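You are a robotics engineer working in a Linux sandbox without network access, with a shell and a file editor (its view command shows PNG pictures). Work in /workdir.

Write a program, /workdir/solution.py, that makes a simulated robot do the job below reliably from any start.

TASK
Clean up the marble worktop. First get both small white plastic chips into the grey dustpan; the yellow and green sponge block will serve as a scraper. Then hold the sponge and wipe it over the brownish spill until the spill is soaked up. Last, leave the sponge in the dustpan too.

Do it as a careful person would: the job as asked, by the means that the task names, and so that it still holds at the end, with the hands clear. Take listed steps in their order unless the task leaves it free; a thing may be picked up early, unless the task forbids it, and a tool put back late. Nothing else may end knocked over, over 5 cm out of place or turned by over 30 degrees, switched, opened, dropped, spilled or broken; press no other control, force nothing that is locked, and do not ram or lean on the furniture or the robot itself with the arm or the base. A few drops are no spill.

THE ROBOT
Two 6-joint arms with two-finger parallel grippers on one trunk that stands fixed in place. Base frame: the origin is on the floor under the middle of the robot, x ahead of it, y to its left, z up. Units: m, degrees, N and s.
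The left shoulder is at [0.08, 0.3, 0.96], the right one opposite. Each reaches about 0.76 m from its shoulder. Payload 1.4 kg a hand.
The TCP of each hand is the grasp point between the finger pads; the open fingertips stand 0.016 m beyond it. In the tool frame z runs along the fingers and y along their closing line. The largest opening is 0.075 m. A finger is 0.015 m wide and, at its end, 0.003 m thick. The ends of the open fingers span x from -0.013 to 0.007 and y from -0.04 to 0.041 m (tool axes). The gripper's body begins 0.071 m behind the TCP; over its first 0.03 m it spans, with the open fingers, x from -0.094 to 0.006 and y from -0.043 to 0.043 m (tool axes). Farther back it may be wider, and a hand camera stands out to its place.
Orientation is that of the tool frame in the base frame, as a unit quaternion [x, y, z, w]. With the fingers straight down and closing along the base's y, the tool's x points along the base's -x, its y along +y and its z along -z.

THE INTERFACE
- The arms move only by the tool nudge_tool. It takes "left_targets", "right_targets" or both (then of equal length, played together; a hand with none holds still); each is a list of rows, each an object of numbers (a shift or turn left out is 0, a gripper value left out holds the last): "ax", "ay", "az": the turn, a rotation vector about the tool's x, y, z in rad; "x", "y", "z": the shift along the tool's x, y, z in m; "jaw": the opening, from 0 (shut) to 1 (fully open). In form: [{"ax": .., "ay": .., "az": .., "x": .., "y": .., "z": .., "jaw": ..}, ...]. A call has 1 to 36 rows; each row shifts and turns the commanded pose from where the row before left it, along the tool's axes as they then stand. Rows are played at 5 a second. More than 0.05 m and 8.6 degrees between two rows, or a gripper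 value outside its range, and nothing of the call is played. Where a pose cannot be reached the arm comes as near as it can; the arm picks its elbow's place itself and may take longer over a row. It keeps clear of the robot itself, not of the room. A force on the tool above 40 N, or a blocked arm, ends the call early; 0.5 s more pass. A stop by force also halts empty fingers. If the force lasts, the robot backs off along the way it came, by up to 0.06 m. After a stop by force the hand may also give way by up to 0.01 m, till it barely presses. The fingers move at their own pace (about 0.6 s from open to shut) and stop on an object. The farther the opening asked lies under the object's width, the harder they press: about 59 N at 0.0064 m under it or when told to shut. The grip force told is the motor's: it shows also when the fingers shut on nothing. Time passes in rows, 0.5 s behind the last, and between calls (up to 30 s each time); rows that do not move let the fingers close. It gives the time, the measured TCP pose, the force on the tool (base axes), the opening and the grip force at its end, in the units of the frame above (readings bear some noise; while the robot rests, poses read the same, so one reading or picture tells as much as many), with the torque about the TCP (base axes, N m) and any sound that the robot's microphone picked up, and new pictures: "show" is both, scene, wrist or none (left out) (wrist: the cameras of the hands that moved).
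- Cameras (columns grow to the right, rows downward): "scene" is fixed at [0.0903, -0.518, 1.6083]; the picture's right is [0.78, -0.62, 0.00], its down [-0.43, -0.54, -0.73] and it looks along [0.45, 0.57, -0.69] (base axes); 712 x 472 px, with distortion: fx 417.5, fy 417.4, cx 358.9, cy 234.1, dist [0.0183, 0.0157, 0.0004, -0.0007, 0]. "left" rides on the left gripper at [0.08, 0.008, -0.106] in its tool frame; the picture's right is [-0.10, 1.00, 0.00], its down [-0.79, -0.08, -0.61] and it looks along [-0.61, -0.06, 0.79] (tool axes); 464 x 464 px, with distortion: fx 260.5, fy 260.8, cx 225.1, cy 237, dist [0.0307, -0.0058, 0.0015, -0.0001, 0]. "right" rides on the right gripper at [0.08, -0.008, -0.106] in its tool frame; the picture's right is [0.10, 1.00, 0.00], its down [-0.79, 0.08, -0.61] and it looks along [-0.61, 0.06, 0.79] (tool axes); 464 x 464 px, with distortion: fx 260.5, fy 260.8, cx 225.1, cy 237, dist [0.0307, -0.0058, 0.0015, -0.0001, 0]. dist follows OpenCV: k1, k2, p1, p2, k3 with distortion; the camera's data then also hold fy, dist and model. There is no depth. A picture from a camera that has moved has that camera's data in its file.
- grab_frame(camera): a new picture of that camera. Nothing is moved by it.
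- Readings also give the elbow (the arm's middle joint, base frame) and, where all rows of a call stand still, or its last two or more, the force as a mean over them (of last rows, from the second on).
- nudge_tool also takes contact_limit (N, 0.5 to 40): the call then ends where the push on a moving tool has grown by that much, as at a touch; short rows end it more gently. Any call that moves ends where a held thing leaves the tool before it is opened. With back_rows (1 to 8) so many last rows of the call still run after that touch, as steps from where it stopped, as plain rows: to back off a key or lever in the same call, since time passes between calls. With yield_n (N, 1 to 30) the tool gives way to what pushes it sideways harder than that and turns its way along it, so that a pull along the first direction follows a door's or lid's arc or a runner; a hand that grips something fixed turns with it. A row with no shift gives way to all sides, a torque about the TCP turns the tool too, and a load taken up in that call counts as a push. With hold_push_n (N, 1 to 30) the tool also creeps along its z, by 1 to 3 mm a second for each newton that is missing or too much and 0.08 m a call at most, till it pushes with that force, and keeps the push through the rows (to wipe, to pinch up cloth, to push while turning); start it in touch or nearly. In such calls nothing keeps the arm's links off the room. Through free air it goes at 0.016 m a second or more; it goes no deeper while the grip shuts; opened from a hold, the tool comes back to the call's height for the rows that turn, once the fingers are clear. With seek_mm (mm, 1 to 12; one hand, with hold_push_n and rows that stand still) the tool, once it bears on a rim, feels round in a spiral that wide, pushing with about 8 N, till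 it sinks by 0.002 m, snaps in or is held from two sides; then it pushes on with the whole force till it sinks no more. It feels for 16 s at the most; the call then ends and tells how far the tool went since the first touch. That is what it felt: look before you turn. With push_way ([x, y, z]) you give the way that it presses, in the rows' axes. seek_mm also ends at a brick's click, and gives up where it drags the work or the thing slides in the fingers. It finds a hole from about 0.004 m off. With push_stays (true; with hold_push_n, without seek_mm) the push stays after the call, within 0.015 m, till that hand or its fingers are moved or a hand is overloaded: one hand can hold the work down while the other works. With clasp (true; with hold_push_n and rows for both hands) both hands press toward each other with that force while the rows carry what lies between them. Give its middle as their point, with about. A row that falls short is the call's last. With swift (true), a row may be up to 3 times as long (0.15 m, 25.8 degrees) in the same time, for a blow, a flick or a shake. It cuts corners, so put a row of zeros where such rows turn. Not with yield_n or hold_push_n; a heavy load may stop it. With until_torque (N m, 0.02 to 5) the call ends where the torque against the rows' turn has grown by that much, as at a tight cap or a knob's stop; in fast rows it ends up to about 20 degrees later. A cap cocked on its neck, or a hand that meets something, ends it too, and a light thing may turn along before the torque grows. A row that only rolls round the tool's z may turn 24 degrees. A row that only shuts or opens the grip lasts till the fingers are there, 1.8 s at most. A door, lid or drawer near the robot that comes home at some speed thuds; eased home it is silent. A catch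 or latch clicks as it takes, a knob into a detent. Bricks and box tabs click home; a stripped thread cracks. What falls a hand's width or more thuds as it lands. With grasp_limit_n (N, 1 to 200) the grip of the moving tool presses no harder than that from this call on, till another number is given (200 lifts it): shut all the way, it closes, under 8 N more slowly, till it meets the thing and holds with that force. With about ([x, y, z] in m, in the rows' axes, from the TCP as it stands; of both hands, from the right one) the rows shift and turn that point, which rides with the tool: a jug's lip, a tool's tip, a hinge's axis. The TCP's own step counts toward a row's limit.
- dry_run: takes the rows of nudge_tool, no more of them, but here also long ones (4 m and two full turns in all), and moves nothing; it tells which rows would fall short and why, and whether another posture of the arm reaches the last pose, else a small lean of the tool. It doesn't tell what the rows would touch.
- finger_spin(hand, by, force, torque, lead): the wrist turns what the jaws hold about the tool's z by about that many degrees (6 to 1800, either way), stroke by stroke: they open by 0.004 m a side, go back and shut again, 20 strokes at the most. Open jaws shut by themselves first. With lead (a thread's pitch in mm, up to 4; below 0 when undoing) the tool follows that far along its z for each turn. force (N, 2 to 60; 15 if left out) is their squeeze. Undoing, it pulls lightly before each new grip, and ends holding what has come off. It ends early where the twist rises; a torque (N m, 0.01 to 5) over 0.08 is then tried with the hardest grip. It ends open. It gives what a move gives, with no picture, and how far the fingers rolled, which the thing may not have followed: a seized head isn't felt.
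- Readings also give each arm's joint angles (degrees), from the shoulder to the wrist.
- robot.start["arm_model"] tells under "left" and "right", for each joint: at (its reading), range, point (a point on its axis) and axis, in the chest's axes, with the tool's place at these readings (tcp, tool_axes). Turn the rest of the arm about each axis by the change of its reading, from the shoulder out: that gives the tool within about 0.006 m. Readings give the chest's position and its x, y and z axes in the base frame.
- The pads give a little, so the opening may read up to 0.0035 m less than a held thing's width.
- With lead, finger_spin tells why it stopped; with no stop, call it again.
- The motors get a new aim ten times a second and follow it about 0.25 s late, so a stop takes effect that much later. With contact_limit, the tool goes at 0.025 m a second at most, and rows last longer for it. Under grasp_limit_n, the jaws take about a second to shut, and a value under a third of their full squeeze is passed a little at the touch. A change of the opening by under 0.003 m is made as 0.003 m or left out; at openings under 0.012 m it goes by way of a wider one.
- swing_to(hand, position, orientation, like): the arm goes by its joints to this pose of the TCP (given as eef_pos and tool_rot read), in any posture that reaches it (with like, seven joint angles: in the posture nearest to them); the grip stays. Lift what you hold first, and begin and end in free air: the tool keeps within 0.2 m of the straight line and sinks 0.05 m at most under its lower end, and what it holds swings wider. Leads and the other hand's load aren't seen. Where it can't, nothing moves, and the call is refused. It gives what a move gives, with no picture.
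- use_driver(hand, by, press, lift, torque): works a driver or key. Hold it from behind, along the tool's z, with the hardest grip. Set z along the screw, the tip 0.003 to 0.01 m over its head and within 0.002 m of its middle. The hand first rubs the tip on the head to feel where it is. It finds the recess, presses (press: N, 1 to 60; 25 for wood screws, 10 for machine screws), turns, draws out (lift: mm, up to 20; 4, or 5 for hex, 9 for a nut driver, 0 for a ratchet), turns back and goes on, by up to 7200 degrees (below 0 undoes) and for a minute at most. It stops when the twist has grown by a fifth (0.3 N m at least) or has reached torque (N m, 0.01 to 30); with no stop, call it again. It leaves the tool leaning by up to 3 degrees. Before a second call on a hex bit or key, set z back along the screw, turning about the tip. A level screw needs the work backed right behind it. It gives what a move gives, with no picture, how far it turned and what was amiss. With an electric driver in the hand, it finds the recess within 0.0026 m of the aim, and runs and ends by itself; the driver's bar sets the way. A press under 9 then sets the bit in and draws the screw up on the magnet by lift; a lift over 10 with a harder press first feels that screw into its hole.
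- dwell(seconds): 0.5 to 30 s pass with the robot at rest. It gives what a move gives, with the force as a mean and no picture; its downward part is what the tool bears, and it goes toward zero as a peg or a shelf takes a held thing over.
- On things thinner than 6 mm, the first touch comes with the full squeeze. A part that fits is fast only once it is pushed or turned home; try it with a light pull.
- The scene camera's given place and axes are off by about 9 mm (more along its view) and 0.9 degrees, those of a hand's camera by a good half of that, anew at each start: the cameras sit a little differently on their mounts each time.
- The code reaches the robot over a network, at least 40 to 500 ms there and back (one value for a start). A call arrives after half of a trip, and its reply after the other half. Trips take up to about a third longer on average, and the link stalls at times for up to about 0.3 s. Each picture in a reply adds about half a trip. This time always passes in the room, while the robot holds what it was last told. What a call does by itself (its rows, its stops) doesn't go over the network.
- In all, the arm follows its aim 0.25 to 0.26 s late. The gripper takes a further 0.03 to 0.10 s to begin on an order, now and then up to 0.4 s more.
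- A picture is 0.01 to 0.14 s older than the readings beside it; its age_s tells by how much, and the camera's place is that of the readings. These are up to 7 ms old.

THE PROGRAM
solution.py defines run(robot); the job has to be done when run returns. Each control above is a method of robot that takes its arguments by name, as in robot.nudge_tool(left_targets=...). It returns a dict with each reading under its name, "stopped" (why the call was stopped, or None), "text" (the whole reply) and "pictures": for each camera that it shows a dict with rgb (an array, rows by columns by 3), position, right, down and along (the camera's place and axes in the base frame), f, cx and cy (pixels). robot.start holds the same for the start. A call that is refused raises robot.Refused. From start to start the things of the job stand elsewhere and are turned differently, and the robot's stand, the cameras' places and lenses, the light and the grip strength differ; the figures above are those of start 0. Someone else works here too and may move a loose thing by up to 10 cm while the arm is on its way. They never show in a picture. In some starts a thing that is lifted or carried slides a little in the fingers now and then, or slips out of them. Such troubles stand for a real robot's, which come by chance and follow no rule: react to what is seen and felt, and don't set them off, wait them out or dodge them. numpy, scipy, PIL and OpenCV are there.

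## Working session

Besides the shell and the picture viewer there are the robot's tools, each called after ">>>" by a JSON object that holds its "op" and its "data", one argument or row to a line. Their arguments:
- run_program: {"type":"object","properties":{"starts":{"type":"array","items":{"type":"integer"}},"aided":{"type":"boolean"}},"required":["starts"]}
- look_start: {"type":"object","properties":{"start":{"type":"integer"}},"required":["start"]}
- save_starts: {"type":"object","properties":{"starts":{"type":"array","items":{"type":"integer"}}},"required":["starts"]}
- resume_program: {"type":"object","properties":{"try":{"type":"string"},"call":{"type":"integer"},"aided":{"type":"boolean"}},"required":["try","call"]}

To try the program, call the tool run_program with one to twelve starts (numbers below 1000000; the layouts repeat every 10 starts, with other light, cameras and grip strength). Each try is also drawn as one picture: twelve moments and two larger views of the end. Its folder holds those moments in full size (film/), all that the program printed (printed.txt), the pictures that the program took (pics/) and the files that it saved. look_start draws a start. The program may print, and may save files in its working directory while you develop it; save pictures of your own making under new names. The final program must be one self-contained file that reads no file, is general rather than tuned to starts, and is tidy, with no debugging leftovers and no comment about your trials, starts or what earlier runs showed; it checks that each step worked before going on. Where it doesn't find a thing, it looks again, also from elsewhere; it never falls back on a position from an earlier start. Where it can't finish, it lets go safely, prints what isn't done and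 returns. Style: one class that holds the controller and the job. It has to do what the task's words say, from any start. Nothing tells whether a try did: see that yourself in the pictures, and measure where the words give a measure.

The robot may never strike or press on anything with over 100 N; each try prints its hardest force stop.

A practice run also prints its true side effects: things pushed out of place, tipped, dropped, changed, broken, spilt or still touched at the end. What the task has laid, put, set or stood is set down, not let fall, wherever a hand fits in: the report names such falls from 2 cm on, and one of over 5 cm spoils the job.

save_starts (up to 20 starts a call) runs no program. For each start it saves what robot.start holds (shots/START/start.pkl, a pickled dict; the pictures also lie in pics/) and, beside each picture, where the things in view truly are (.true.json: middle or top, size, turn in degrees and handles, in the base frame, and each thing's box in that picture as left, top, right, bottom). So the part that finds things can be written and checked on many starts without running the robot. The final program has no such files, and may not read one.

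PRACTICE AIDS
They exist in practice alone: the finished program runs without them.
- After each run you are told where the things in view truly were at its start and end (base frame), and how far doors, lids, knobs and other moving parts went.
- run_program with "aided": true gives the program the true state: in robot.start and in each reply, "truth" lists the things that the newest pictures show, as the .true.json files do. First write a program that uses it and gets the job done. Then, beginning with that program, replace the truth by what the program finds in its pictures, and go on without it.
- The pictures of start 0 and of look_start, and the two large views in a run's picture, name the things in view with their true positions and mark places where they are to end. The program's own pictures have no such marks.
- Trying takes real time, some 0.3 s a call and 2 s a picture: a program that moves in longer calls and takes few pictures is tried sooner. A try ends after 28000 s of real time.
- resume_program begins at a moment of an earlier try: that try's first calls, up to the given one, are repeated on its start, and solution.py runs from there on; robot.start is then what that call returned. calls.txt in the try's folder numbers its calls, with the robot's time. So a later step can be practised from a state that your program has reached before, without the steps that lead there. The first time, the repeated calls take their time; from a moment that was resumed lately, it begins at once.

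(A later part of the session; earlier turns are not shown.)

View /tmp/m0.png

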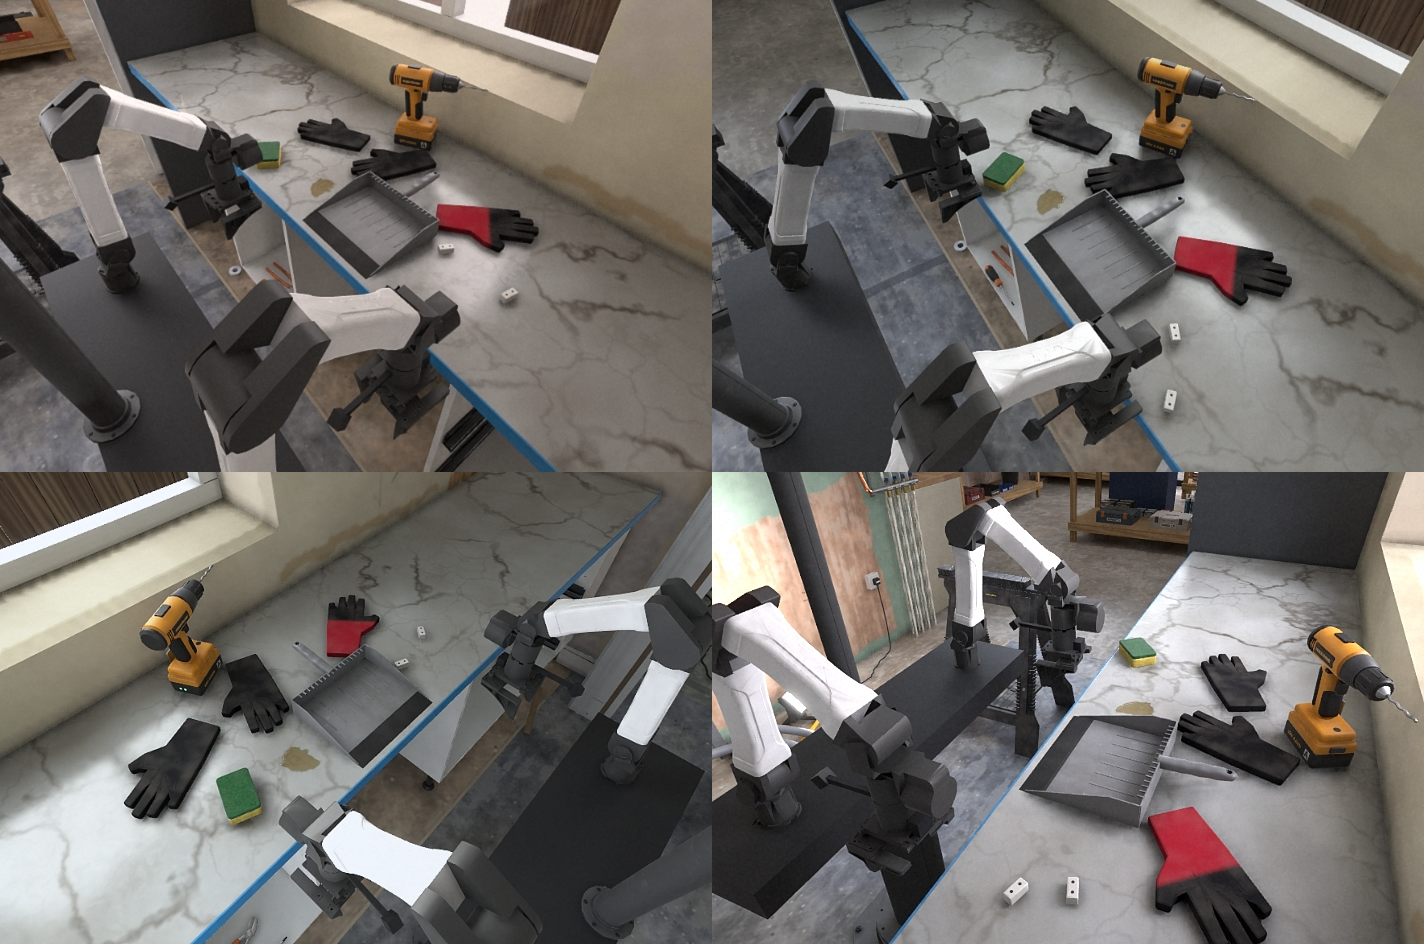

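View /tmp/m4.png

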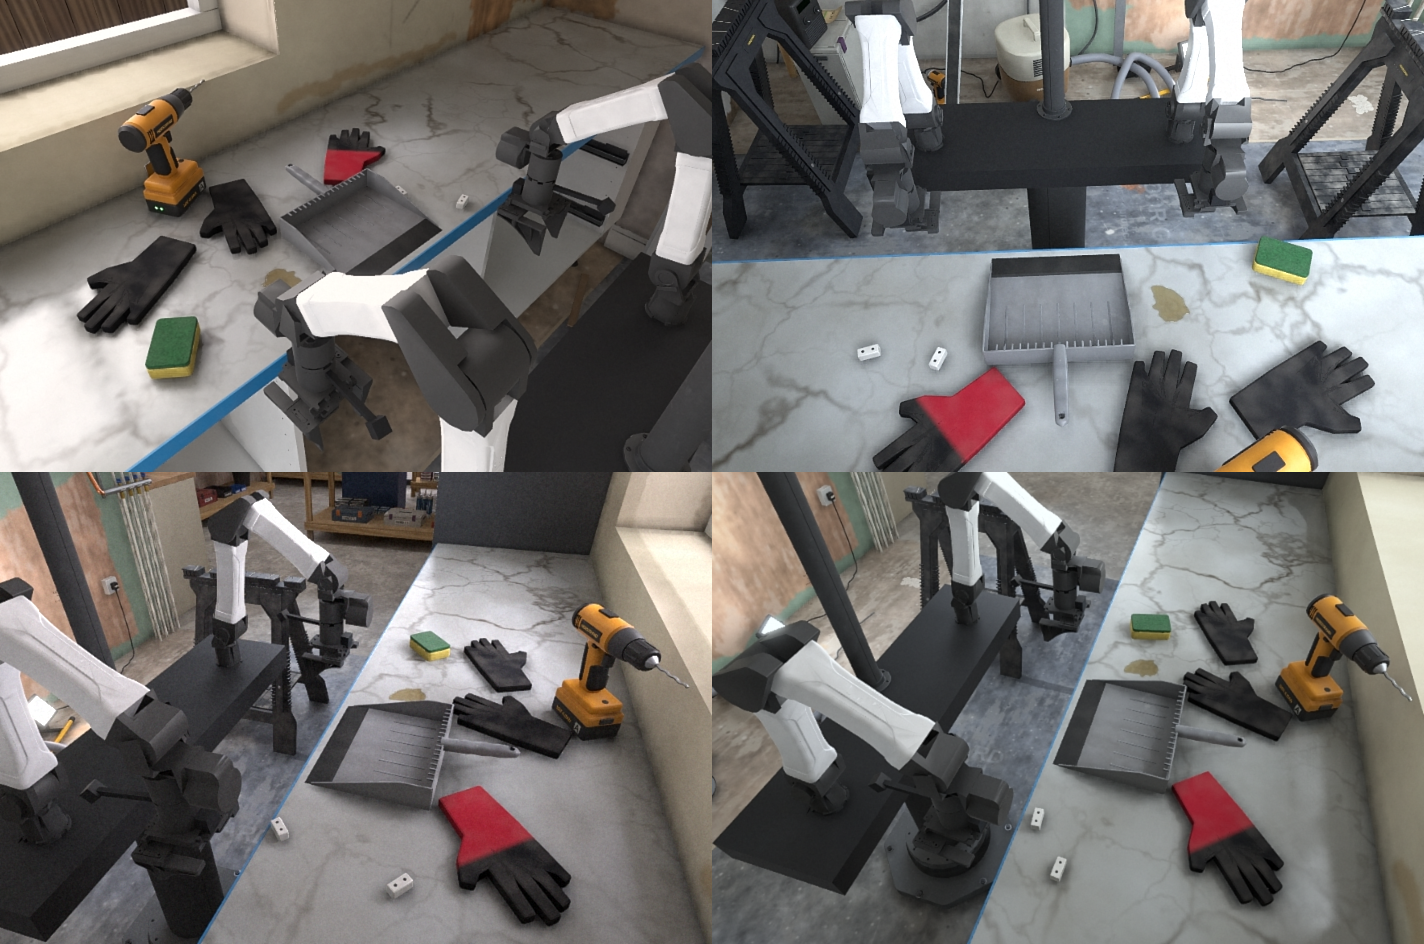

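View /tmp/m8.png

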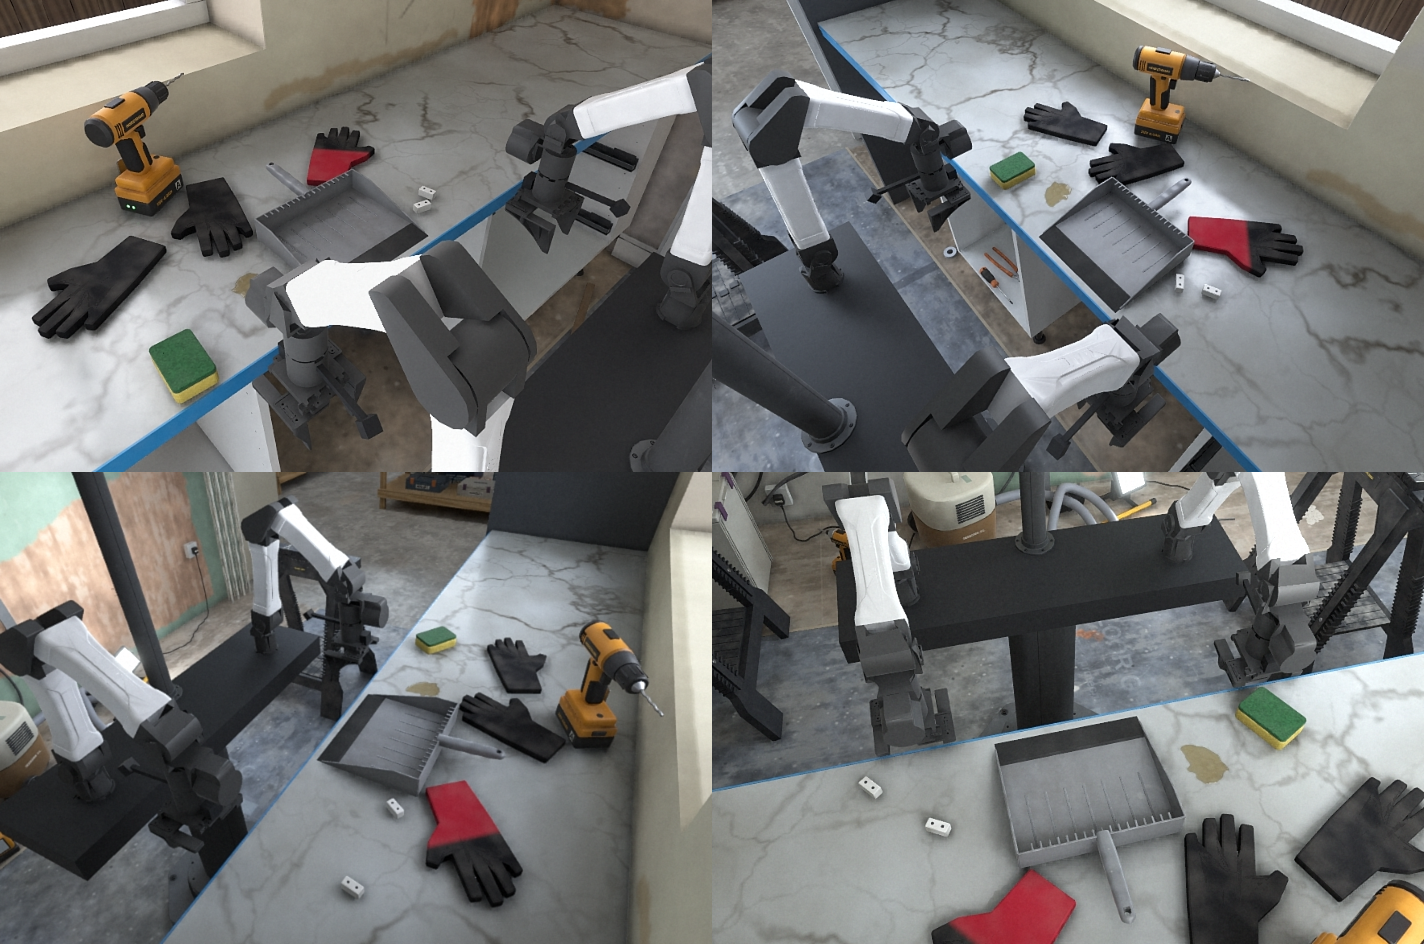

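```bash
mkdir -p /workdir/dev && cd /workdir/dev && cat > common.py <<'EOF'
import numpy as np, cv2, pickle, json
from scipy.spatial.transform import Rotation as Rot
def load(s): return pickle.load(open(f'/workdir/shots/{s}/start.pkl','rb'))
def truth(s): return json.load(open(f'/workdir/shots/{s}/pics/000_scene.true.json'))['things']
def project(pic,P):
    P=np.asarray(P,float)-np.asarray(pic['position'])
    z=P@np.asarray(pic['along']); x=P@np.asarray(pic['right'])/z; y=P@np.asarray(pic['down'])/z
    k1,k2,p1,p2,k3=pic['dist']; r2=x*x+y*y; g=1+k1*r2+k2*r2**2+k3*r2**3
    xd=x*g+2*p1*x*y+p2*(r2+2*x*x); yd=y*g+p1*(r2+2*y*y)+2*p2*x*y
    return np.stack([pic['f']*xd+pic['cx'],pic['fy']*yd+pic['cy']],-1)
def topview(pic,z=0.92,x0=0.35,x1=1.0,y0=-0.55,y1=0.6,res=0.001):
    xs=np.arange(x1,x0,-res); ys=np.arange(y1,y0,-res)
    X,Y=np.meshgrid(xs,ys,indexing='ij')
    uv=project(pic,np.stack([X,Y,np.full_like(X,z)],-1)).astype(np.float32)
    return cv2.remap(pic['rgb'],uv[...,0],uv[...,1],cv2.INTER_CUBIC)
EOF
python3 -c "
from common import *
ims=[]
for s in (5,11):
    t=topview(load(s)['pictures']['scene']).copy()
    for x in np.arange(0.4,1.0,0.1):
        r=int(round((1.0-x)*1000)); cv2.line(t,(0,r),(1150,r),(255,0,255),1); cv2.putText(t,'%.1f'%x,(2,r-2),0,0.4,(255,255,0))
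    for y in np.arange(-0.5,0.6,0.1):
        c=int(round((0.6-y)*1000)); cv2.line(t,(c,0),(c,650),(255,0,255),1); cv2.putText(t,'%.1f'%y,(c+2,12),0,0.4,(255,255,0))
    ims.append(t)
cv2.imwrite('/tmp/top.png',np.vstack(ims)[...,::-1])
a=load(7)['pictures']['scene']['rgb'][180:400,290:580]; b=load(3)['pictures']['scene']['rgb'][200:420,260:550]
cv2.imwrite('/tmp/z.png',cv2.resize(np.hstack([a,b]),None,fx=2.6,fy=2.6,interpolation=cv2.INTER_CUBIC)[...,::-1])
"
```

```text
(no output)
```

View /tmp/top.png

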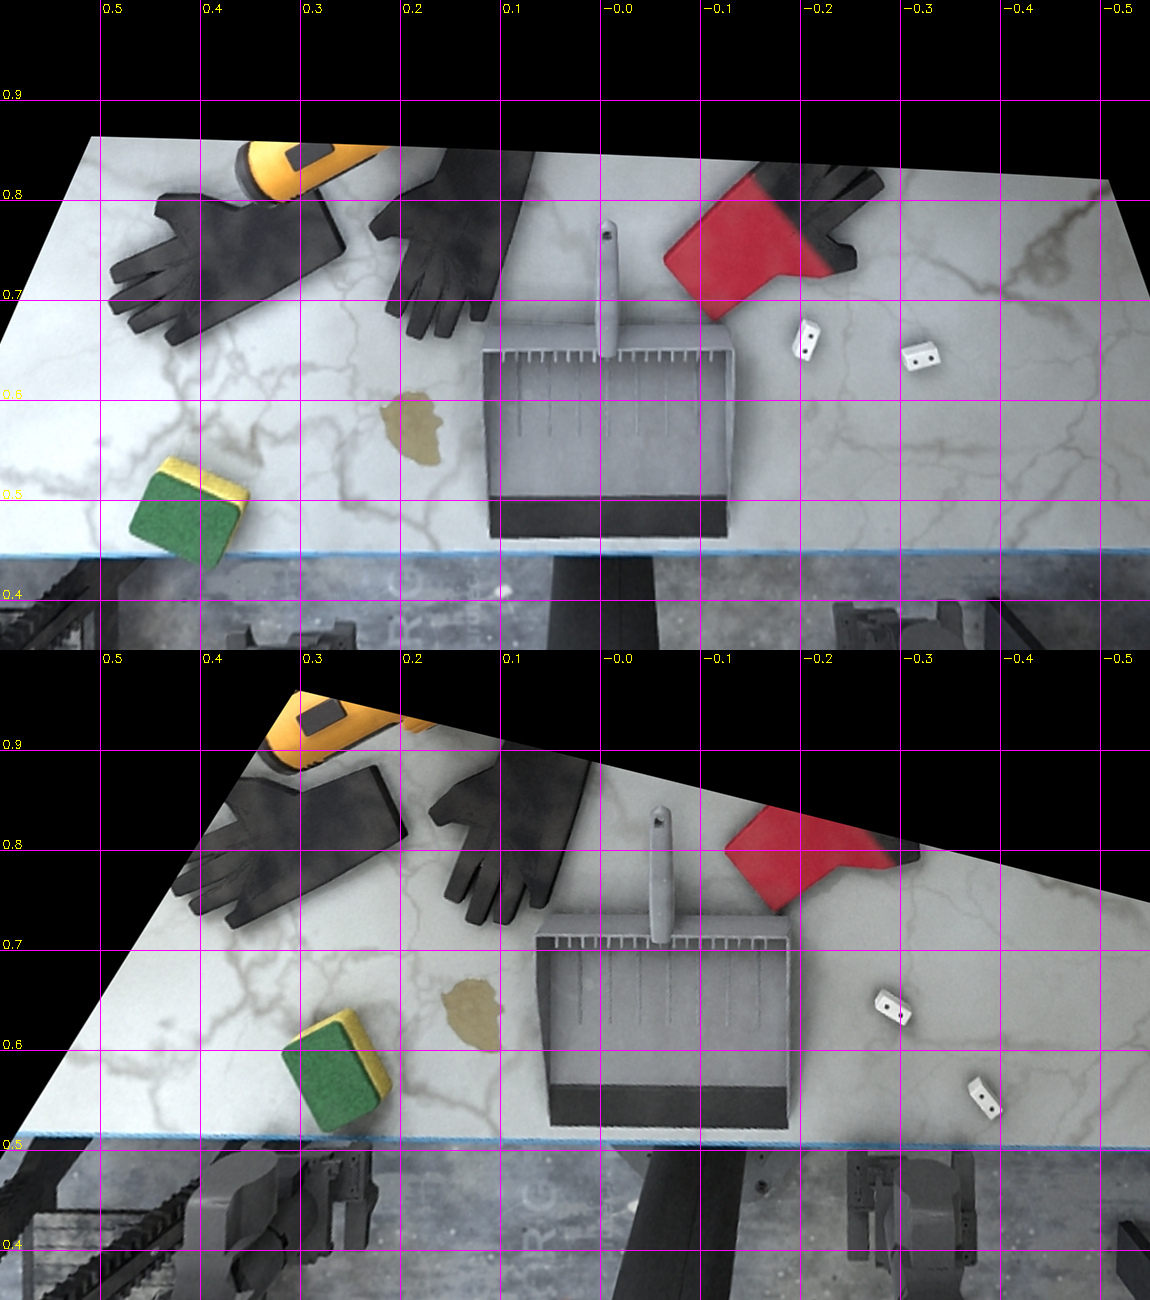

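View /tmp/z.png

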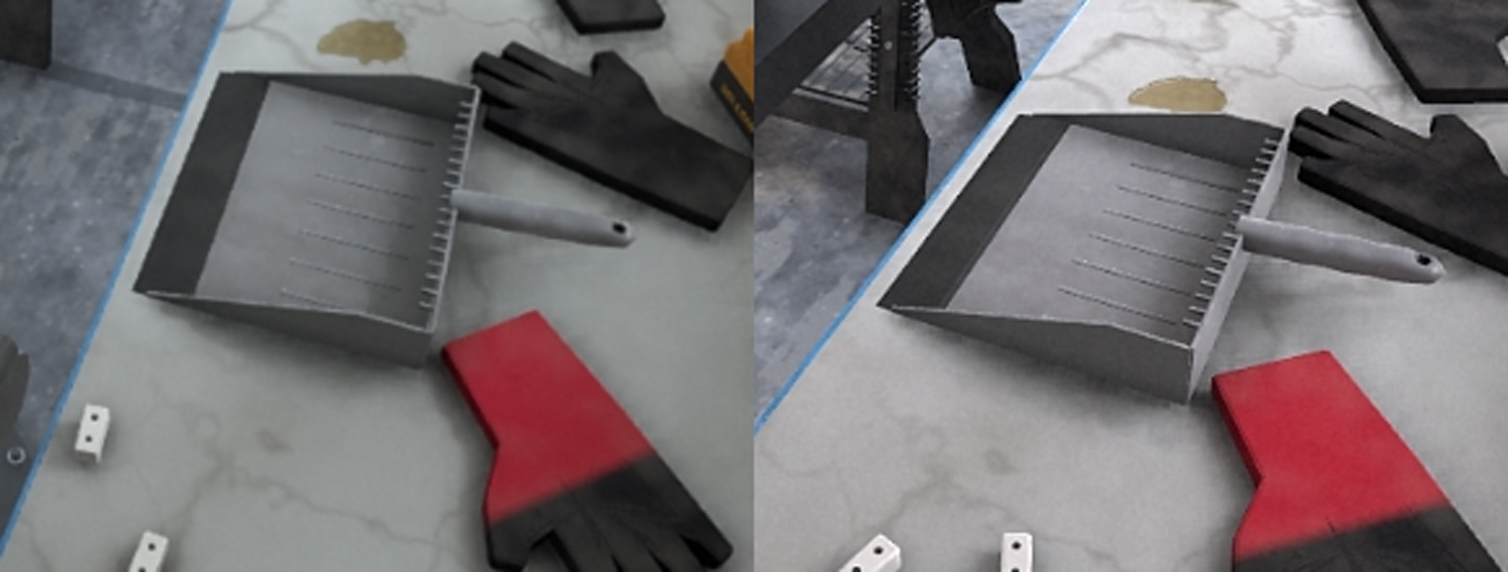

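```bash
cd /workdir/dev && cat > kin.py <<'EOF'
from common import *
class Arm:
    def __init__(s,m,chest):
        idx=[0,1,3,4,5,6]
        s.at=np.radians(np.array(m['at'])[idx]); s.axis=np.array(m['axis'])[idx]; s.axis/=np.linalg.norm(s.axis,axis=1)[:,None]
        s.pt=np.array(m['point'])[idx]+chest; s.rng=np.radians(np.array(m['range'])[idx])
        s.tcp=np.array(m['tcp'])+chest; s.R=np.array(m['tool_axes']).T
    def fk(s,q):
        R=np.eye(3); t=np.zeros(3); A=[];P=[]
        for a,p,d in zip(s.axis,s.pt,q-s.at):
            A.append(R@a); P.append(R@p+t)
            Rj=Rot.from_rotvec(a*d).as_matrix()
            t=R@(p-Rj@p)+t; R=R@Rj
        return R@s.tcp+t,R@s.R,np.array(A),np.array(P)
    def ik(s,p,R,q=None,n=60,margin=0.03):
        q=(s.at if q is None else q).copy()
        for i in range(n):
            t,Rt,A,P=s.fk(q)
            e=np.r_[p-t,0.3*Rot.from_matrix(R@Rt.T).as_rotvec()]
            if np.linalg.norm(e)<1e-4: break
            J=np.vstack([np.cross(A,t-P).T,0.3*A.T])
            dq=J.T@np.linalg.solve(J@J.T+1e-4*np.eye(6),e)
            dq*=min(1,0.4/np.abs(dq).max())
            q=np.clip(q+dq,s.rng[:,0]+margin,s.rng[:,1]-margin)
        return q,np.linalg.norm(e)
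def toolR(az,tilt,roll=0):
    return (Rot.from_euler('z',az,degrees=True)*Rot.from_euler('y',-tilt,degrees=True)).as_matrix()@np.diag([-1.,1,-1])@Rot.from_euler('z',roll,degrees=True).as_matrix()
d=load(0); ch=np.array([0,0,0.96])
L=Arm(d['arm_model']['left'],ch); Rr=Arm(d['arm_model']['right'],ch)
if __name__=='__main__':
    print(toolR(0,40))
    for az in (-60,-30,0,30,60,90):
        print('right arm az',az,' min tilt (elbow>=25deg); rows x, cols y from 0.1 to -0.4')
        for x in (0.72,0.68,0.64,0.60,0.56,0.52,0.48):
            row=[]
            for y in np.arange(0.1,-0.41,-0.05):
                r='  -'
                for tilt in range(0,70,5):
                    q,e=Rr.ik(np.array([x,y,0.945]),toolR(az,tilt),n=25)
                    if e<1e-3 and q[2]>np.radians(25): r='%3d'%tilt;break
                row.append(r)
            print(x,' '.join(row))
EOF
time python3 kin.py; python3 -c "
from kin import *
for tilt in (20,30,40,45,50,60):
  for x in np.arange(0.5,0.8,0.005):
    q,e=Rr.ik(np.array([x,-0.3,0.945]),toolR(0,tilt))
    if e>1e-3: break
    last=(x,np.degrees(q).round())
  print(tilt,last, 'cam h',(toolR(0,tilt)@[0.08,0,-0.106]).round(3))
"
```

```text
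[[-0.76604444  0.          0.64278761]
 [ 0.          1.          0.        ]
 [-0.64278761  0.         -0.76604444]]
right arm az -60  min tilt (elbow>=25deg); rows x, cols y from 0.1 to -0.4
0.72   -   -   -   -   -   -   -   -   -   -   -
0.68   -   -   -   -   -   -   -   -   -  65  65
0.64   -   -   -   -   -   -   -   -  60  55  50
0.6   -   -   -   -   -   -  65  50  40  35  35
0.56   -   -   -   -   -   -  35  25  25  20  25
0.52   -   -   -   -   -  30  15  10  10  10  10
0.48   -   -   -   -   -   0   0   0   0   0   5
right arm az -30  min tilt (elbow>=25deg); rows x, cols y from 0.1 to -0.4
0.72   -   -   -   -   -   -  65  60  60  55  55
0.68   -   -   -   -   -  60  55  50  50  45  50
0.64   -   -   -   -  55  50  45  40  40  40  40
0.6   -   -   -  55  45  40  35  30  30  30  30
0.56   -   -  60  45  35  25  20  20  20  20  20
0.52   -   -  50  30  20  15  10  10  10  10  10
0.48   -  60  35  20  10   5   5   0   0   5   5
right arm az 0  min tilt (elbow>=25deg); rows x, cols y from 0.1 to -0.4
0.72   -   -   -   -  60  60  55  55  55  55  55
0.68   -   -  65  60  50  50  45  45  45  45  45
0.64   -  65  55  50  45  40  35  35  35  35  35
0.6  65  55  45  40  35  30  30  25  25  25  30
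0.56  60  50  40  30  25  25  20  20  15  20  20
0.52  50  40  30  25  20  15  10  10  10  10  10
0.48  45  30  25  15  10   5   5   5   5   5   5
right arm az 30  min tilt (elbow>=25deg); rows x, cols y from 0.1 to -0.4
0.72   -   -   -  65  60  60  55  55  60  60  65
0.68   -  65  60  55  50  50  45  45  50  50  55
0.64  65  55  50  45  45  40  40  40  40  40  45
0.6  55  50  45  40  35  30  30  30  30  30  35
0.56  50  40  35  30  25  25  20  20  20  20  20
0.52  40  35  30  25  20  15  10  10  10  10  10
0.48  35  30  20  15  10   5   5   5   0   0   5
right arm az 60  min tilt (elbow>=25deg); rows x, cols y from 0.1 to -0.4
0.72   -   -   -   -   -   -   -   -   -   -   -
0.68   -   -   -  65  65  65  65  65   -   -   -
0.64   -  65  60  55  50  50  50  55  60   -   -
0.6  60  55  50  45  40  40  35  35  40  50  65
0.56  50  45  40  35  30  25  25  20  25  25  35
0.52  45  35  30  25  20  15  10  10  10  10  15
0.48  35  30  20  15  10   5   5   0   0   0   0
right arm az 90  min tilt (elbow>=25deg); rows x, cols y from 0.1 to -0.4
0.72   -   -   -   -   -   -   -   -   -   -   -
0.68   -   -   -   -   -   -   -   -   -   -   -
0.64   -   -   -   -   -   -   -   -   -   -   -
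0.6   -   -   -   -   -   -   -   -   -   -   -
0.56   -  65  60  55  50  55   -   -   -   -   -
0.52  55  50  40  35  25  20  20  15   -   0   -
0.48  45  35  25  20  10   5   0   0   0   0   0
20 (np.float64(0.5850000000000001), array([-0., 62., 17., 80., 90.,  0.])) cam h [-0.111  0.     0.072]
30 (np.float64(0.6300000000000001), array([-0., 61., 22., 67., 90.,  0.])) cam h [-0.122  0.     0.052]
40 (np.float64(0.6750000000000002), array([-0., 62., 25., 53., 90.,  0.])) cam h [-0.129  0.     0.03 ]
45 (np.float64(0.7000000000000002), array([-0., 66., 19., 50., 90.,  0.])) cam h [-0.132  0.     0.018]
50 (np.float64(0.7200000000000002), array([-0., 65., 24., 41., 90.,  0.])) cam h [-0.133  0.     0.007]
60 (np.float64(0.7600000000000002), array([-0., 69., 24., 27., 90.,  0.])) cam h [-0.132  0.    -0.016]
real	0m18.633s
user	0m18.796s
sys	0m0.036s
```

```bash
cd /workdir && cat > dev/base.py <<'EOF'
import numpy as np, cv2, pickle, time
from scipy.spatial.transform import Rotation as Rot
np.set_printoptions(precision=4,suppress=True,linewidth=200)
def toolR(az,tilt,roll=0):
    return (Rot.from_euler('z',az,degrees=True)*Rot.from_euler('y',-tilt,degrees=True)).as_matrix()@np.diag([-1.,1,-1])@Rot.from_euler('z',roll,degrees=True).as_matrix()
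class B:
    def __init__(s,robot):
        s.r=robot; s.o=dict(robot.start); s.log=[]; s.truth=robot.start.get('truth')
    def take(s,o):
        s.o.update(o)
        if o.get('truth'): s.truth=o['truth']
        if o.get('pictures'): s.log.append(o)
        return o
    def pose(s,h): return np.array(s.o[h+'_eef_pos']),Rot.from_quat(s.o[h+'_tool_rot']).as_matrix()
    def rows(s,h,wps,step=0.03,astep=6,jaw=None):
        p,R=s.pose(h); rows=[]
        for p1,R1 in wps:
            p1=np.array(p1,float); rv=Rot.from_matrix(R.T@R1).as_rotvec()
            n=int(max(1,np.ceil(np.linalg.norm(p1-p)/step),np.ceil(np.degrees(np.linalg.norm(rv))/astep)))
            d=(p1-p)/n; dR=Rot.from_rotvec(rv/n).as_matrix()
            for i in range(n):
                t=R.T@d; row=dict(zip(('x','y','z','ax','ay','az'),map(float,np.r_[t,rv/n])))
                if jaw is not None: row['jaw']=jaw
                rows.append(row); R=R@dR
            p=p1
        return rows
    def play(s,h,rows,**kw):
        for i in range(0,len(rows),36):
            o=s.take(s.r.nudge_tool(**{h+'_targets':rows[i:i+36]},**kw))
            if o['stopped']: print('  STOP',o['stopped']); break
        return o
    def go(s,h,wps,step=0.03,astep=6,jaw=None,tag='',**kw):
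        o=s.play(h,s.rows(h,wps,step,astep,jaw),**kw)
        p,R=s.pose(h)
        print('%6.1f'%o['time'],tag,h,'at',p,'err',(p-wps[-1][0])*1000,'rot',np.degrees(Rot.from_matrix(R@wps[-1][1].T).as_rotvec()).round(1),'F',o[h+'_wrist_force'],'w',o[h+'_width'],'g',o[h+'_grip_force'])
        return o
    def jaw(s,h,v,**kw):
        o=s.play(h,[{'jaw':v}],**kw); print('jaw',h,v,o[h+'_width'],o[h+'_grip_force'],'F',o[h+'_wrist_force'],s.pose(h)[0]); return o
    def look(s,c): return s.take(s.r.grab_frame(camera=c))
    def thing(s,n): return [t for t in s.truth if t['name']==n]
    def save(s): pickle.dump(s.log,open('log.pkl','wb'))
EOF
cat > dev/mk.sh <<'EOF'
#!/bin/bash
cat /workdir/dev/base.py /workdir/dev/$1 > /workdir/solution.py
EOF
chmod +x dev/mk.sh
cat > dev/e1.py <<'EOF'
def run(robot):
    b=B(robot); t0=time.time()
    print(b.truth)
    for h,sg in (('left',1),('right',-1)):
        o=b.go(h,[([0.306,0.3*sg,1.06],toolR(0,0))]); print(o['text'])
        for i in range(3):
            b.play(h,[{'x':0.0}]); print('still',b.pose(h)[0])
        b.go(h,[([0.306,0.3*sg,1.06],toolR(0,0))])
        b.go(h,[([0.306,0.3*sg,1.06],toolR(0,0))])
    print('t',time.time()-t0)
    o=b.look('scene'); print(o['text'], o.keys())
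    for h,sg in (('left',1),('right',-1)):
        for p,az,tl in (([0.48,0.3,1.10],0,0),([0.55,0.3,1.05],0,30),([0.62,0.25,1.02],0,40),([0.56,0.1,1.04],-20,40)):
            p=np.array(p)*[1,sg,1]
            b.go(h,[(p,toolR(az*sg,tl))])
            b.go(h,[(p,toolR(az*sg,tl))],show='wrist')
        b.look('scene')
        b.go(h,[([0.35,0.3*sg,1.1],toolR(0,0))])
    print('t',time.time()-t0)
    b.save()
EOF
dev/mk.sh e1.py
```

```text
(no output)
```

>>> {"op": "run_program", "data": {
  "starts": [5],
  "aided": true
}}

```text
start 5: the program ran to its end; ended at 34 s after 33 calls; force stops 0; side effects: none; picture: runs/002_start5/film.png
truly, at the start (base frame, m): corner block middle [0.661, -0.21, 0.928], turned -22.0 degrees; dustpan middle [0.628, -0.01, 0.952], turned -180.0 degrees; corner block middle [0.644, -0.325, 0.928], turned -76.0 degrees; sponge middle [0.496, 0.407, 0.936]
truly, at the end (base frame, m): corner block middle [0.661, -0.21, 0.928], turned -22.0 degrees; dustpan middle [0.628, -0.01, 0.952], turned -180.0 degrees; corner block middle [0.644, -0.325, 0.928], turned -76.0 degrees; sponge middle [0.496, 0.407, 0.936]; work glove middle [0.78, -0.18, 0.929]; work glove middle [0.746, 0.373, 0.929]; work glove middle [0.781, 0.137, 0.929]
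truly, parts that move: worktop drill direction switch slides from -4 (shut) to 4 (open) mm: 4 at the start, 4 to 4 on the way, 4 at the end; worktop drill trigger slides from 0 (shut) to 7 (open) mm: -0 at the start, -0 to -0 on the way, -0 at the end
0336]
  10.5  right at [ 0.3036 -0.3005  1.0336] err [ -2.4  -0.5 -26.4] rot [-0.2 -0.5  0.1] F [-2.7, 0.2, -1.3] w 0.0749 g 0.0
  11.2  right at [ 0.3036 -0.3003  1.034 ] err [ -2.4  -0.3 -26. ] rot [-0.2 -0.6  0.2] F [-3.3, -0.6, -2.7] w 0.0749 g 0.0
t 9.601745128631592
taken dict_keys(['stopped', 'text', 'taken', 'truth', 'pictures'])
  12.1  left at [0.3079 0.3001 1.0351] err [-172.1    0.1  -64.9] rot [ 0.  -0.6 -0.2] F [-3.7, 0.2, -1.8] w 0.0749 g 0.0
  12.9  left at [0.312  0.3003 1.0346] err [-168.     0.3  -65.4] rot [ 0.  -0.5 -0.1] F [1.0, -0.9, 1.5] w 0.0749 g 0.1
  15.1  left at [0.5499 0.3011 1.0571] err [-0.1  1.1  7.1] rot [ 0.1 -1.1  0. ] F [7.2, -0.3, 6.0] w 0.0749 g 0.0
  15.9  left at [0.5502 0.3    1.0494] err [ 0.2  0.  -0.6] rot [-0.1  0.1 -0.1] F [-4.6, 0.8, -2.2] w 0.0749 g 0.0
  17.3  left at [0.6179 0.2531 1.0179] err [-2.1  3.1 -2.1] rot [-0.1  0.8  0.3] F [5.3, 0.8, 1.7] w 0.0749 g 0.0
  18.1  left at [0.6218 0.2501 1.0195] err [ 1.8  0.1 -0.5] rot [-0.3 -0.2  0. ] F [-1.9, 1.3, 0.0] w 0.0749 g 0.0
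  19.9  left at [0.563  0.0978 1.0306] err [ 3.  -2.2 -9.4] rot [0.4 0.7 0.4] F [-1.8, 0.2, -3.0] w 0.0749 g 0.1
  20.7  left at [0.5597 0.0981 1.0368] err [-0.3 -1.9 -3.2] rot [ 0.4  0.4 -0.1] F [12.3, -4.2, 4.7] w 0.0749 g 0.1
  23.0  left at [0.4331 0.2203 1.0772] err [ 83.1 -79.7 -22.8] rot [ -3.2 -17.   -8.3] F [1.6, 0.0, 0.8] w 0.0749 g 0.0
  23.7  right at [ 0.3126 -0.3001  1.0347] err [-167.4   -0.1  -65.3] rot [-0.2 -0.8  0.2] F [-3.0, -0.1, -3.5] w 0.0749 g 0.1
  24.5  right at [ 0.3163 -0.2996  1.0354] err [-163.7    0.4  -64.6] rot [-0.2 -1.1 -0.1] F [-1.8, 0.0, -2.7] w 0.0749 g 0.0
  26.8  right at [ 0.5503 -0.2997  1.0494] err [ 0.3  0.3 -0.6] rot [0.1 0.3 0. ] F [-9.9, 0.5, -6.4] w 0.0749 g 0.0
  27.6  right at [ 0.5521 -0.3004  1.0499] err [ 2.1 -0.4 -0.1] rot [ 0.1 -0.1  0. ] F [2.9, 0.1, 1.9] w 0.0749 g 0.0
  28.8  right at [ 0.6171 -0.2529  1.0212] err [-2.9 -2.9  1.2] rot [0.1 0.4 0.3] F [-11.1, -1.0, -5.3] w 0.0749 g 0.1
  29.6  right at [ 0.6218 -0.2497  1.0183] err [ 1.8  0.3 -1.7] rot [-0.1 -0.5 -0. ] F [12.5, 1.1, 5.0] w 0.0749 g 0.1
  31.5  right at [ 0.5603 -0.0994  1.0344] err [ 0.3  0.6 -5.6] rot [-0.6  0.8 -1. ] F [-7.6, -4.0, -4.9] w 0.0749 g 0.2
  32.4  right at [ 0.5599 -0.0975  1.0384] err [-0.1  2.5 -1.6] rot [0.1 0.1 0.6] F [11.8, 5.0, 4.7] w 0.0749 g 0.1
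  34.4  right at [ 0.4486 -0.2151  1.0777] err [ 98.6  84.9 -22.3] rot [  3.2 -19.5   8.6] F [0.9, 0.5, -1.0] w 0.0749 g 0.0
t 35.31983470916748
```

```bash
cd /workdir/runs/002_start5; ls . pics film; head -c 3500 printed.txt | tail -c 2600; cat calls.txt | head -12
```

```text
.:
calls.txt
film
film.png
log.pkl
pics
printed.txt
solution.py

film:
00_0s.png
01_6s.png
02_11s.png
03_11s.png
04_11s.png
05_17s.png
06_21s.png
07_27s.png
08_32s.png
09_32s.png
10_33s.png
11_34s.png

pics:
000_left.json
000_left.png
000_right.json
000_right.png
000_scene.json
000_scene.png
015_scene.json
015_scene.png
017_left.json
017_left.png
019_left.json
019_left.png
022_left.json
022_left.png
024_left.json
024_left.png
025_scene.json
025_scene.png
028_right.json
028_right.png
031_right.json
031_right.png
033_right.json
033_right.png
035_right.json
035_right.png
037_scene.json
037_scene.png
0.0, -0.02, 0.02]
left_width: 0.0749
left_grip_force: 0.0
left_joint angles: [0.0, 4.5, 0.0, 87.8, 87.6, 90.0, -0.2]
left_elbow: [0.101, 0.3, 1.223]
left hand out of reach, approached as far as the arm can: row 6 (row 6: joint 4 at its end (1 is at the shoulder); short by 0.027 m and 0.0 degrees)
right_eef_pos: [0.3079, -0.3012, 0.8846]
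right_tool_rot: [-0.002, 1.0, -0.003, 0.005]
right_wrist_force: [0.2, 0.0, -0.1]
right_wrist_torque: [-0.01, -0.01, 0.04]
right_width: 0.0749
right_grip_force: 0.0
right_joint angles: [0.0, 7.9, 0.0, 118.3, 53.3, 90.4, -0.2]
right_elbow: [0.1158, -0.2998, 1.2221]
left joints allow a turn about the tool's z of: [120.0, -120.0]
chest position: [-0.0001, 0.0001, 0.96]
chest axes: [[1.0, 0.0, 0.0], [0.0, 1.0, 0.0], [0.0, 0.0, 1.0]]
still [0.3042 0.3    1.0328]
still [0.3042 0.3    1.0328]
still [0.3043 0.3    1.0328]
   4.9  left at [0.304  0.3003 1.033 ] err [ -2.    0.3 -27. ] rot [ 0.   0.  -0.2] F [-3.1, -2.1, -1.6] w 0.0749 g 0.1
   5.6  left at [0.3044 0.3    1.0334] err [ -1.6   0.  -26.6] rot [ 0.  -0.2 -0.3] F [-1.2, 0.5, -1.8] w 0.0749 g 0.0
   7.4  right at [ 0.3034 -0.3007  1.0336] err [ -2.6  -0.7 -26.4] rot [-0.2 -0.5  0.1] F [-4.1, 0.2, -3.6] w 0.0749 g 0.2
time: 7.4
left_eef_pos: [0.3046, 0.3001, 1.0338]
left_tool_rot: [0.003, 1.0, 0.0, 0.002]
left_wrist_force: [-1.3, 0.4, -1.7]
left_wrist_torque: [0.0, 0.01, 0.0]
left_width: 0.0749
left_grip_force: 0.1
left_joint angles: [0.1, 4.5, 0.0, 87.6, 87.7, 90.0, -0.2]
left_elbow: [0.101, 0.3, 1.223]
right_eef_pos: [0.3034, -0.3007, 1.0336]
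right_tool_rot: [-0.001, 1.0, -0.002, 0.004]
right_wrist_force: [-4.1, 0.2, -3.6]
right_wrist_torque: [-0.01, -0.03, -0.03]
right_width: 0.0749
right_grip_force: 0.2
right_joint angles: [0.0, 4.1, 0.0, 88.1, 87.5, 90.2, -0.1]
right_elbow: [0.0991, -0.2999, 1.2232]
right hand out of reach, approached as far as the arm can: row 6 (row 6: joint 4 at its end (1 is at the shoulder); short by 0.025 m and 0.0 degrees)
right joints allow a turn about the tool's z of: [120.0, -120.0]
chest position: [-0.0001, 0.0001, 0.96]
chest axes: [[1.0, 0.0, 0.0], [0.0, 1.0, 0.0], [0.0, 0.0, 1.0]]
still [ 0.3035 -0.3005  1.0336]
still [ 0.3035 -0.3005  1.0336]
still [ 0.3036 -0.3005  1.0336]
  10.5  right at [ 0.3036 -0.3005  1.0336] err [ -2.4  -0.5 -26.4] rot [-0.2 -0.5  0.1] F [-2.7, 0.2, -1.3] w 0.0749 g 0.0
  11.2  right at [ 0.3036 -0.3003  1.034 ] err [ -2.4  -0.3 -26. ] rot [-0.2 -0.6  0.2] F [-3.3, -0.6, -2.7] w 0.0749 g 0.0
t 9.601745128631592
taken dict_keys(['stopped', 'text', 'taken', 'truth', 'pictures'])
  12.1  left at [0.3079 0.3001 1.1 1.8 s nudge_tool
2 2.5 s nudge_tool
3 3.3 s nudge_tool
4 4.1 s nudge_tool
5 4.9 s nudge_tool
6 5.6 s nudge_tool
7 7.4 s nudge_tool
8 8.2 s nudge_tool
9 8.9 s nudge_tool
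10 9.7 s nudge_tool
11 10.5 s nudge_tool
12 11.2 s nudge_tool
```

View /workdir/runs/002_start5/film.png

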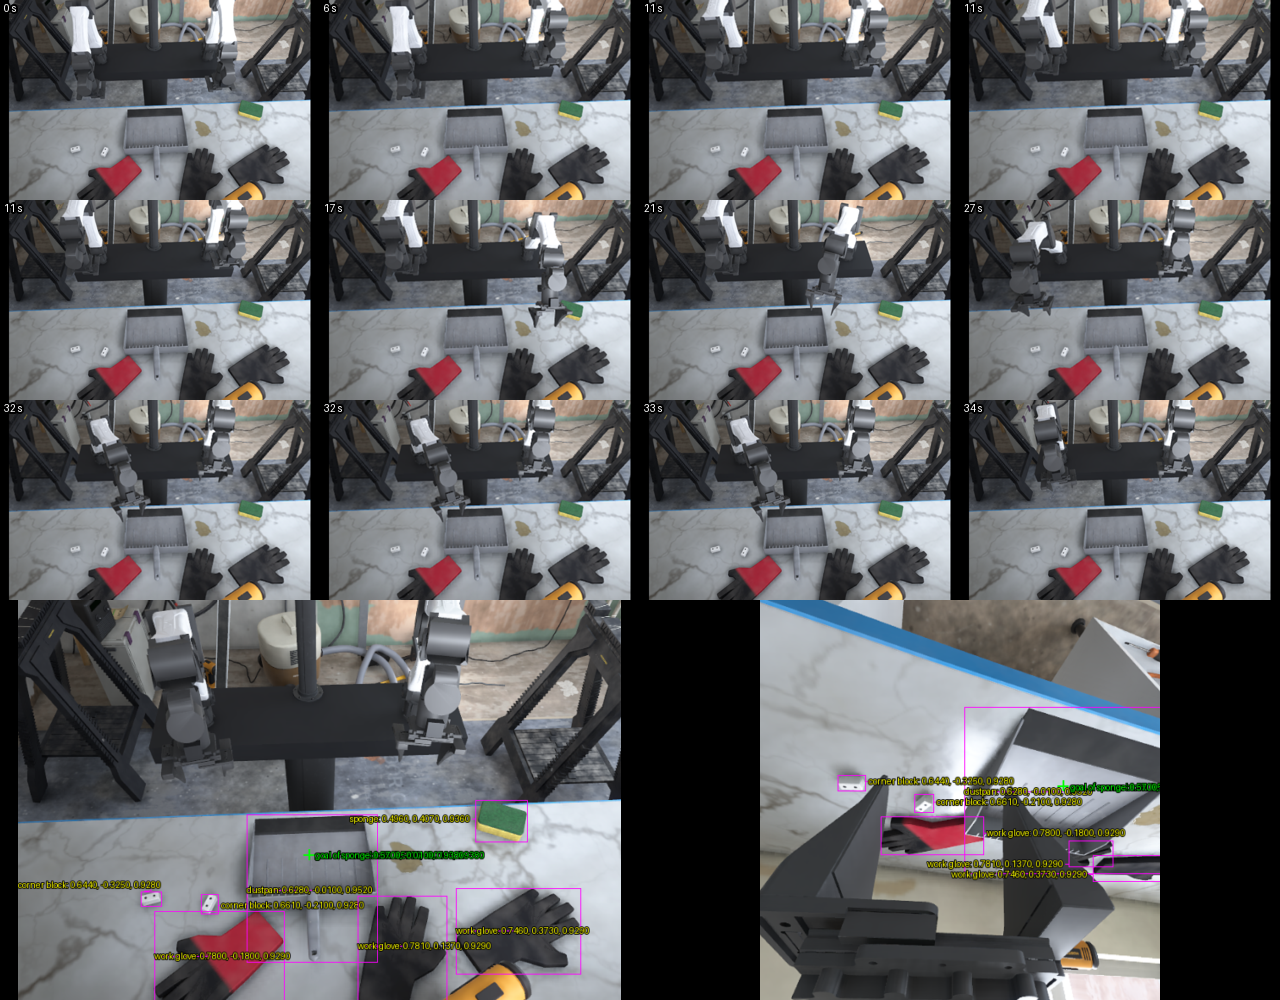

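```bash
cd /workdir/dev && cat > a1.py <<'EOF'
from common import *
import sys
log=pickle.load(open(sys.argv[1]+'/log.pkl','rb'))
ims=[]
for o in log:
    for c,p in o['pictures'].items():
        if c=='scene': continue
        im=p['rgb'].copy()
        T=[]
        for t in o['truth']:
            if 'corners' in t: P=np.array(t['corners']); P[:,2]=t['top_z']
            elif 'size' in t:
                a=np.radians(t['yaw']); R=np.array([[np.cos(a),-np.sin(a)],[np.sin(a),np.cos(a)]])
                P=np.array([np.r_[t['centre'][:2]+R@(np.array(t['size'][:2])/2*k),t['foot_top_z'][0 if t['name']=='dustpan' else 1]] for k in ([1,1],[1,-1],[-1,-1],[-1,1])])
            else: continue
            if ((P-p['position'])@p['along']).min()<0.02: continue
            cv2.polylines(im,[project(p,P).round().astype(np.int32)],True,(255,0,255),1)
        ims.append(im[::-1,::-1])
while len(ims)%4: ims.append(ims[0]*0)
cv2.imwrite('/tmp/v.png',cv2.resize(np.vstack([np.hstack(ims[i:i+4]) for i in range(0,len(ims),4)]),None,fx=0.85,fy=0.85,interpolation=cv2.INTER_AREA)[...,::-1])
EOF
python3 a1.py ../runs/002_start5
```

```text
(no output)
```

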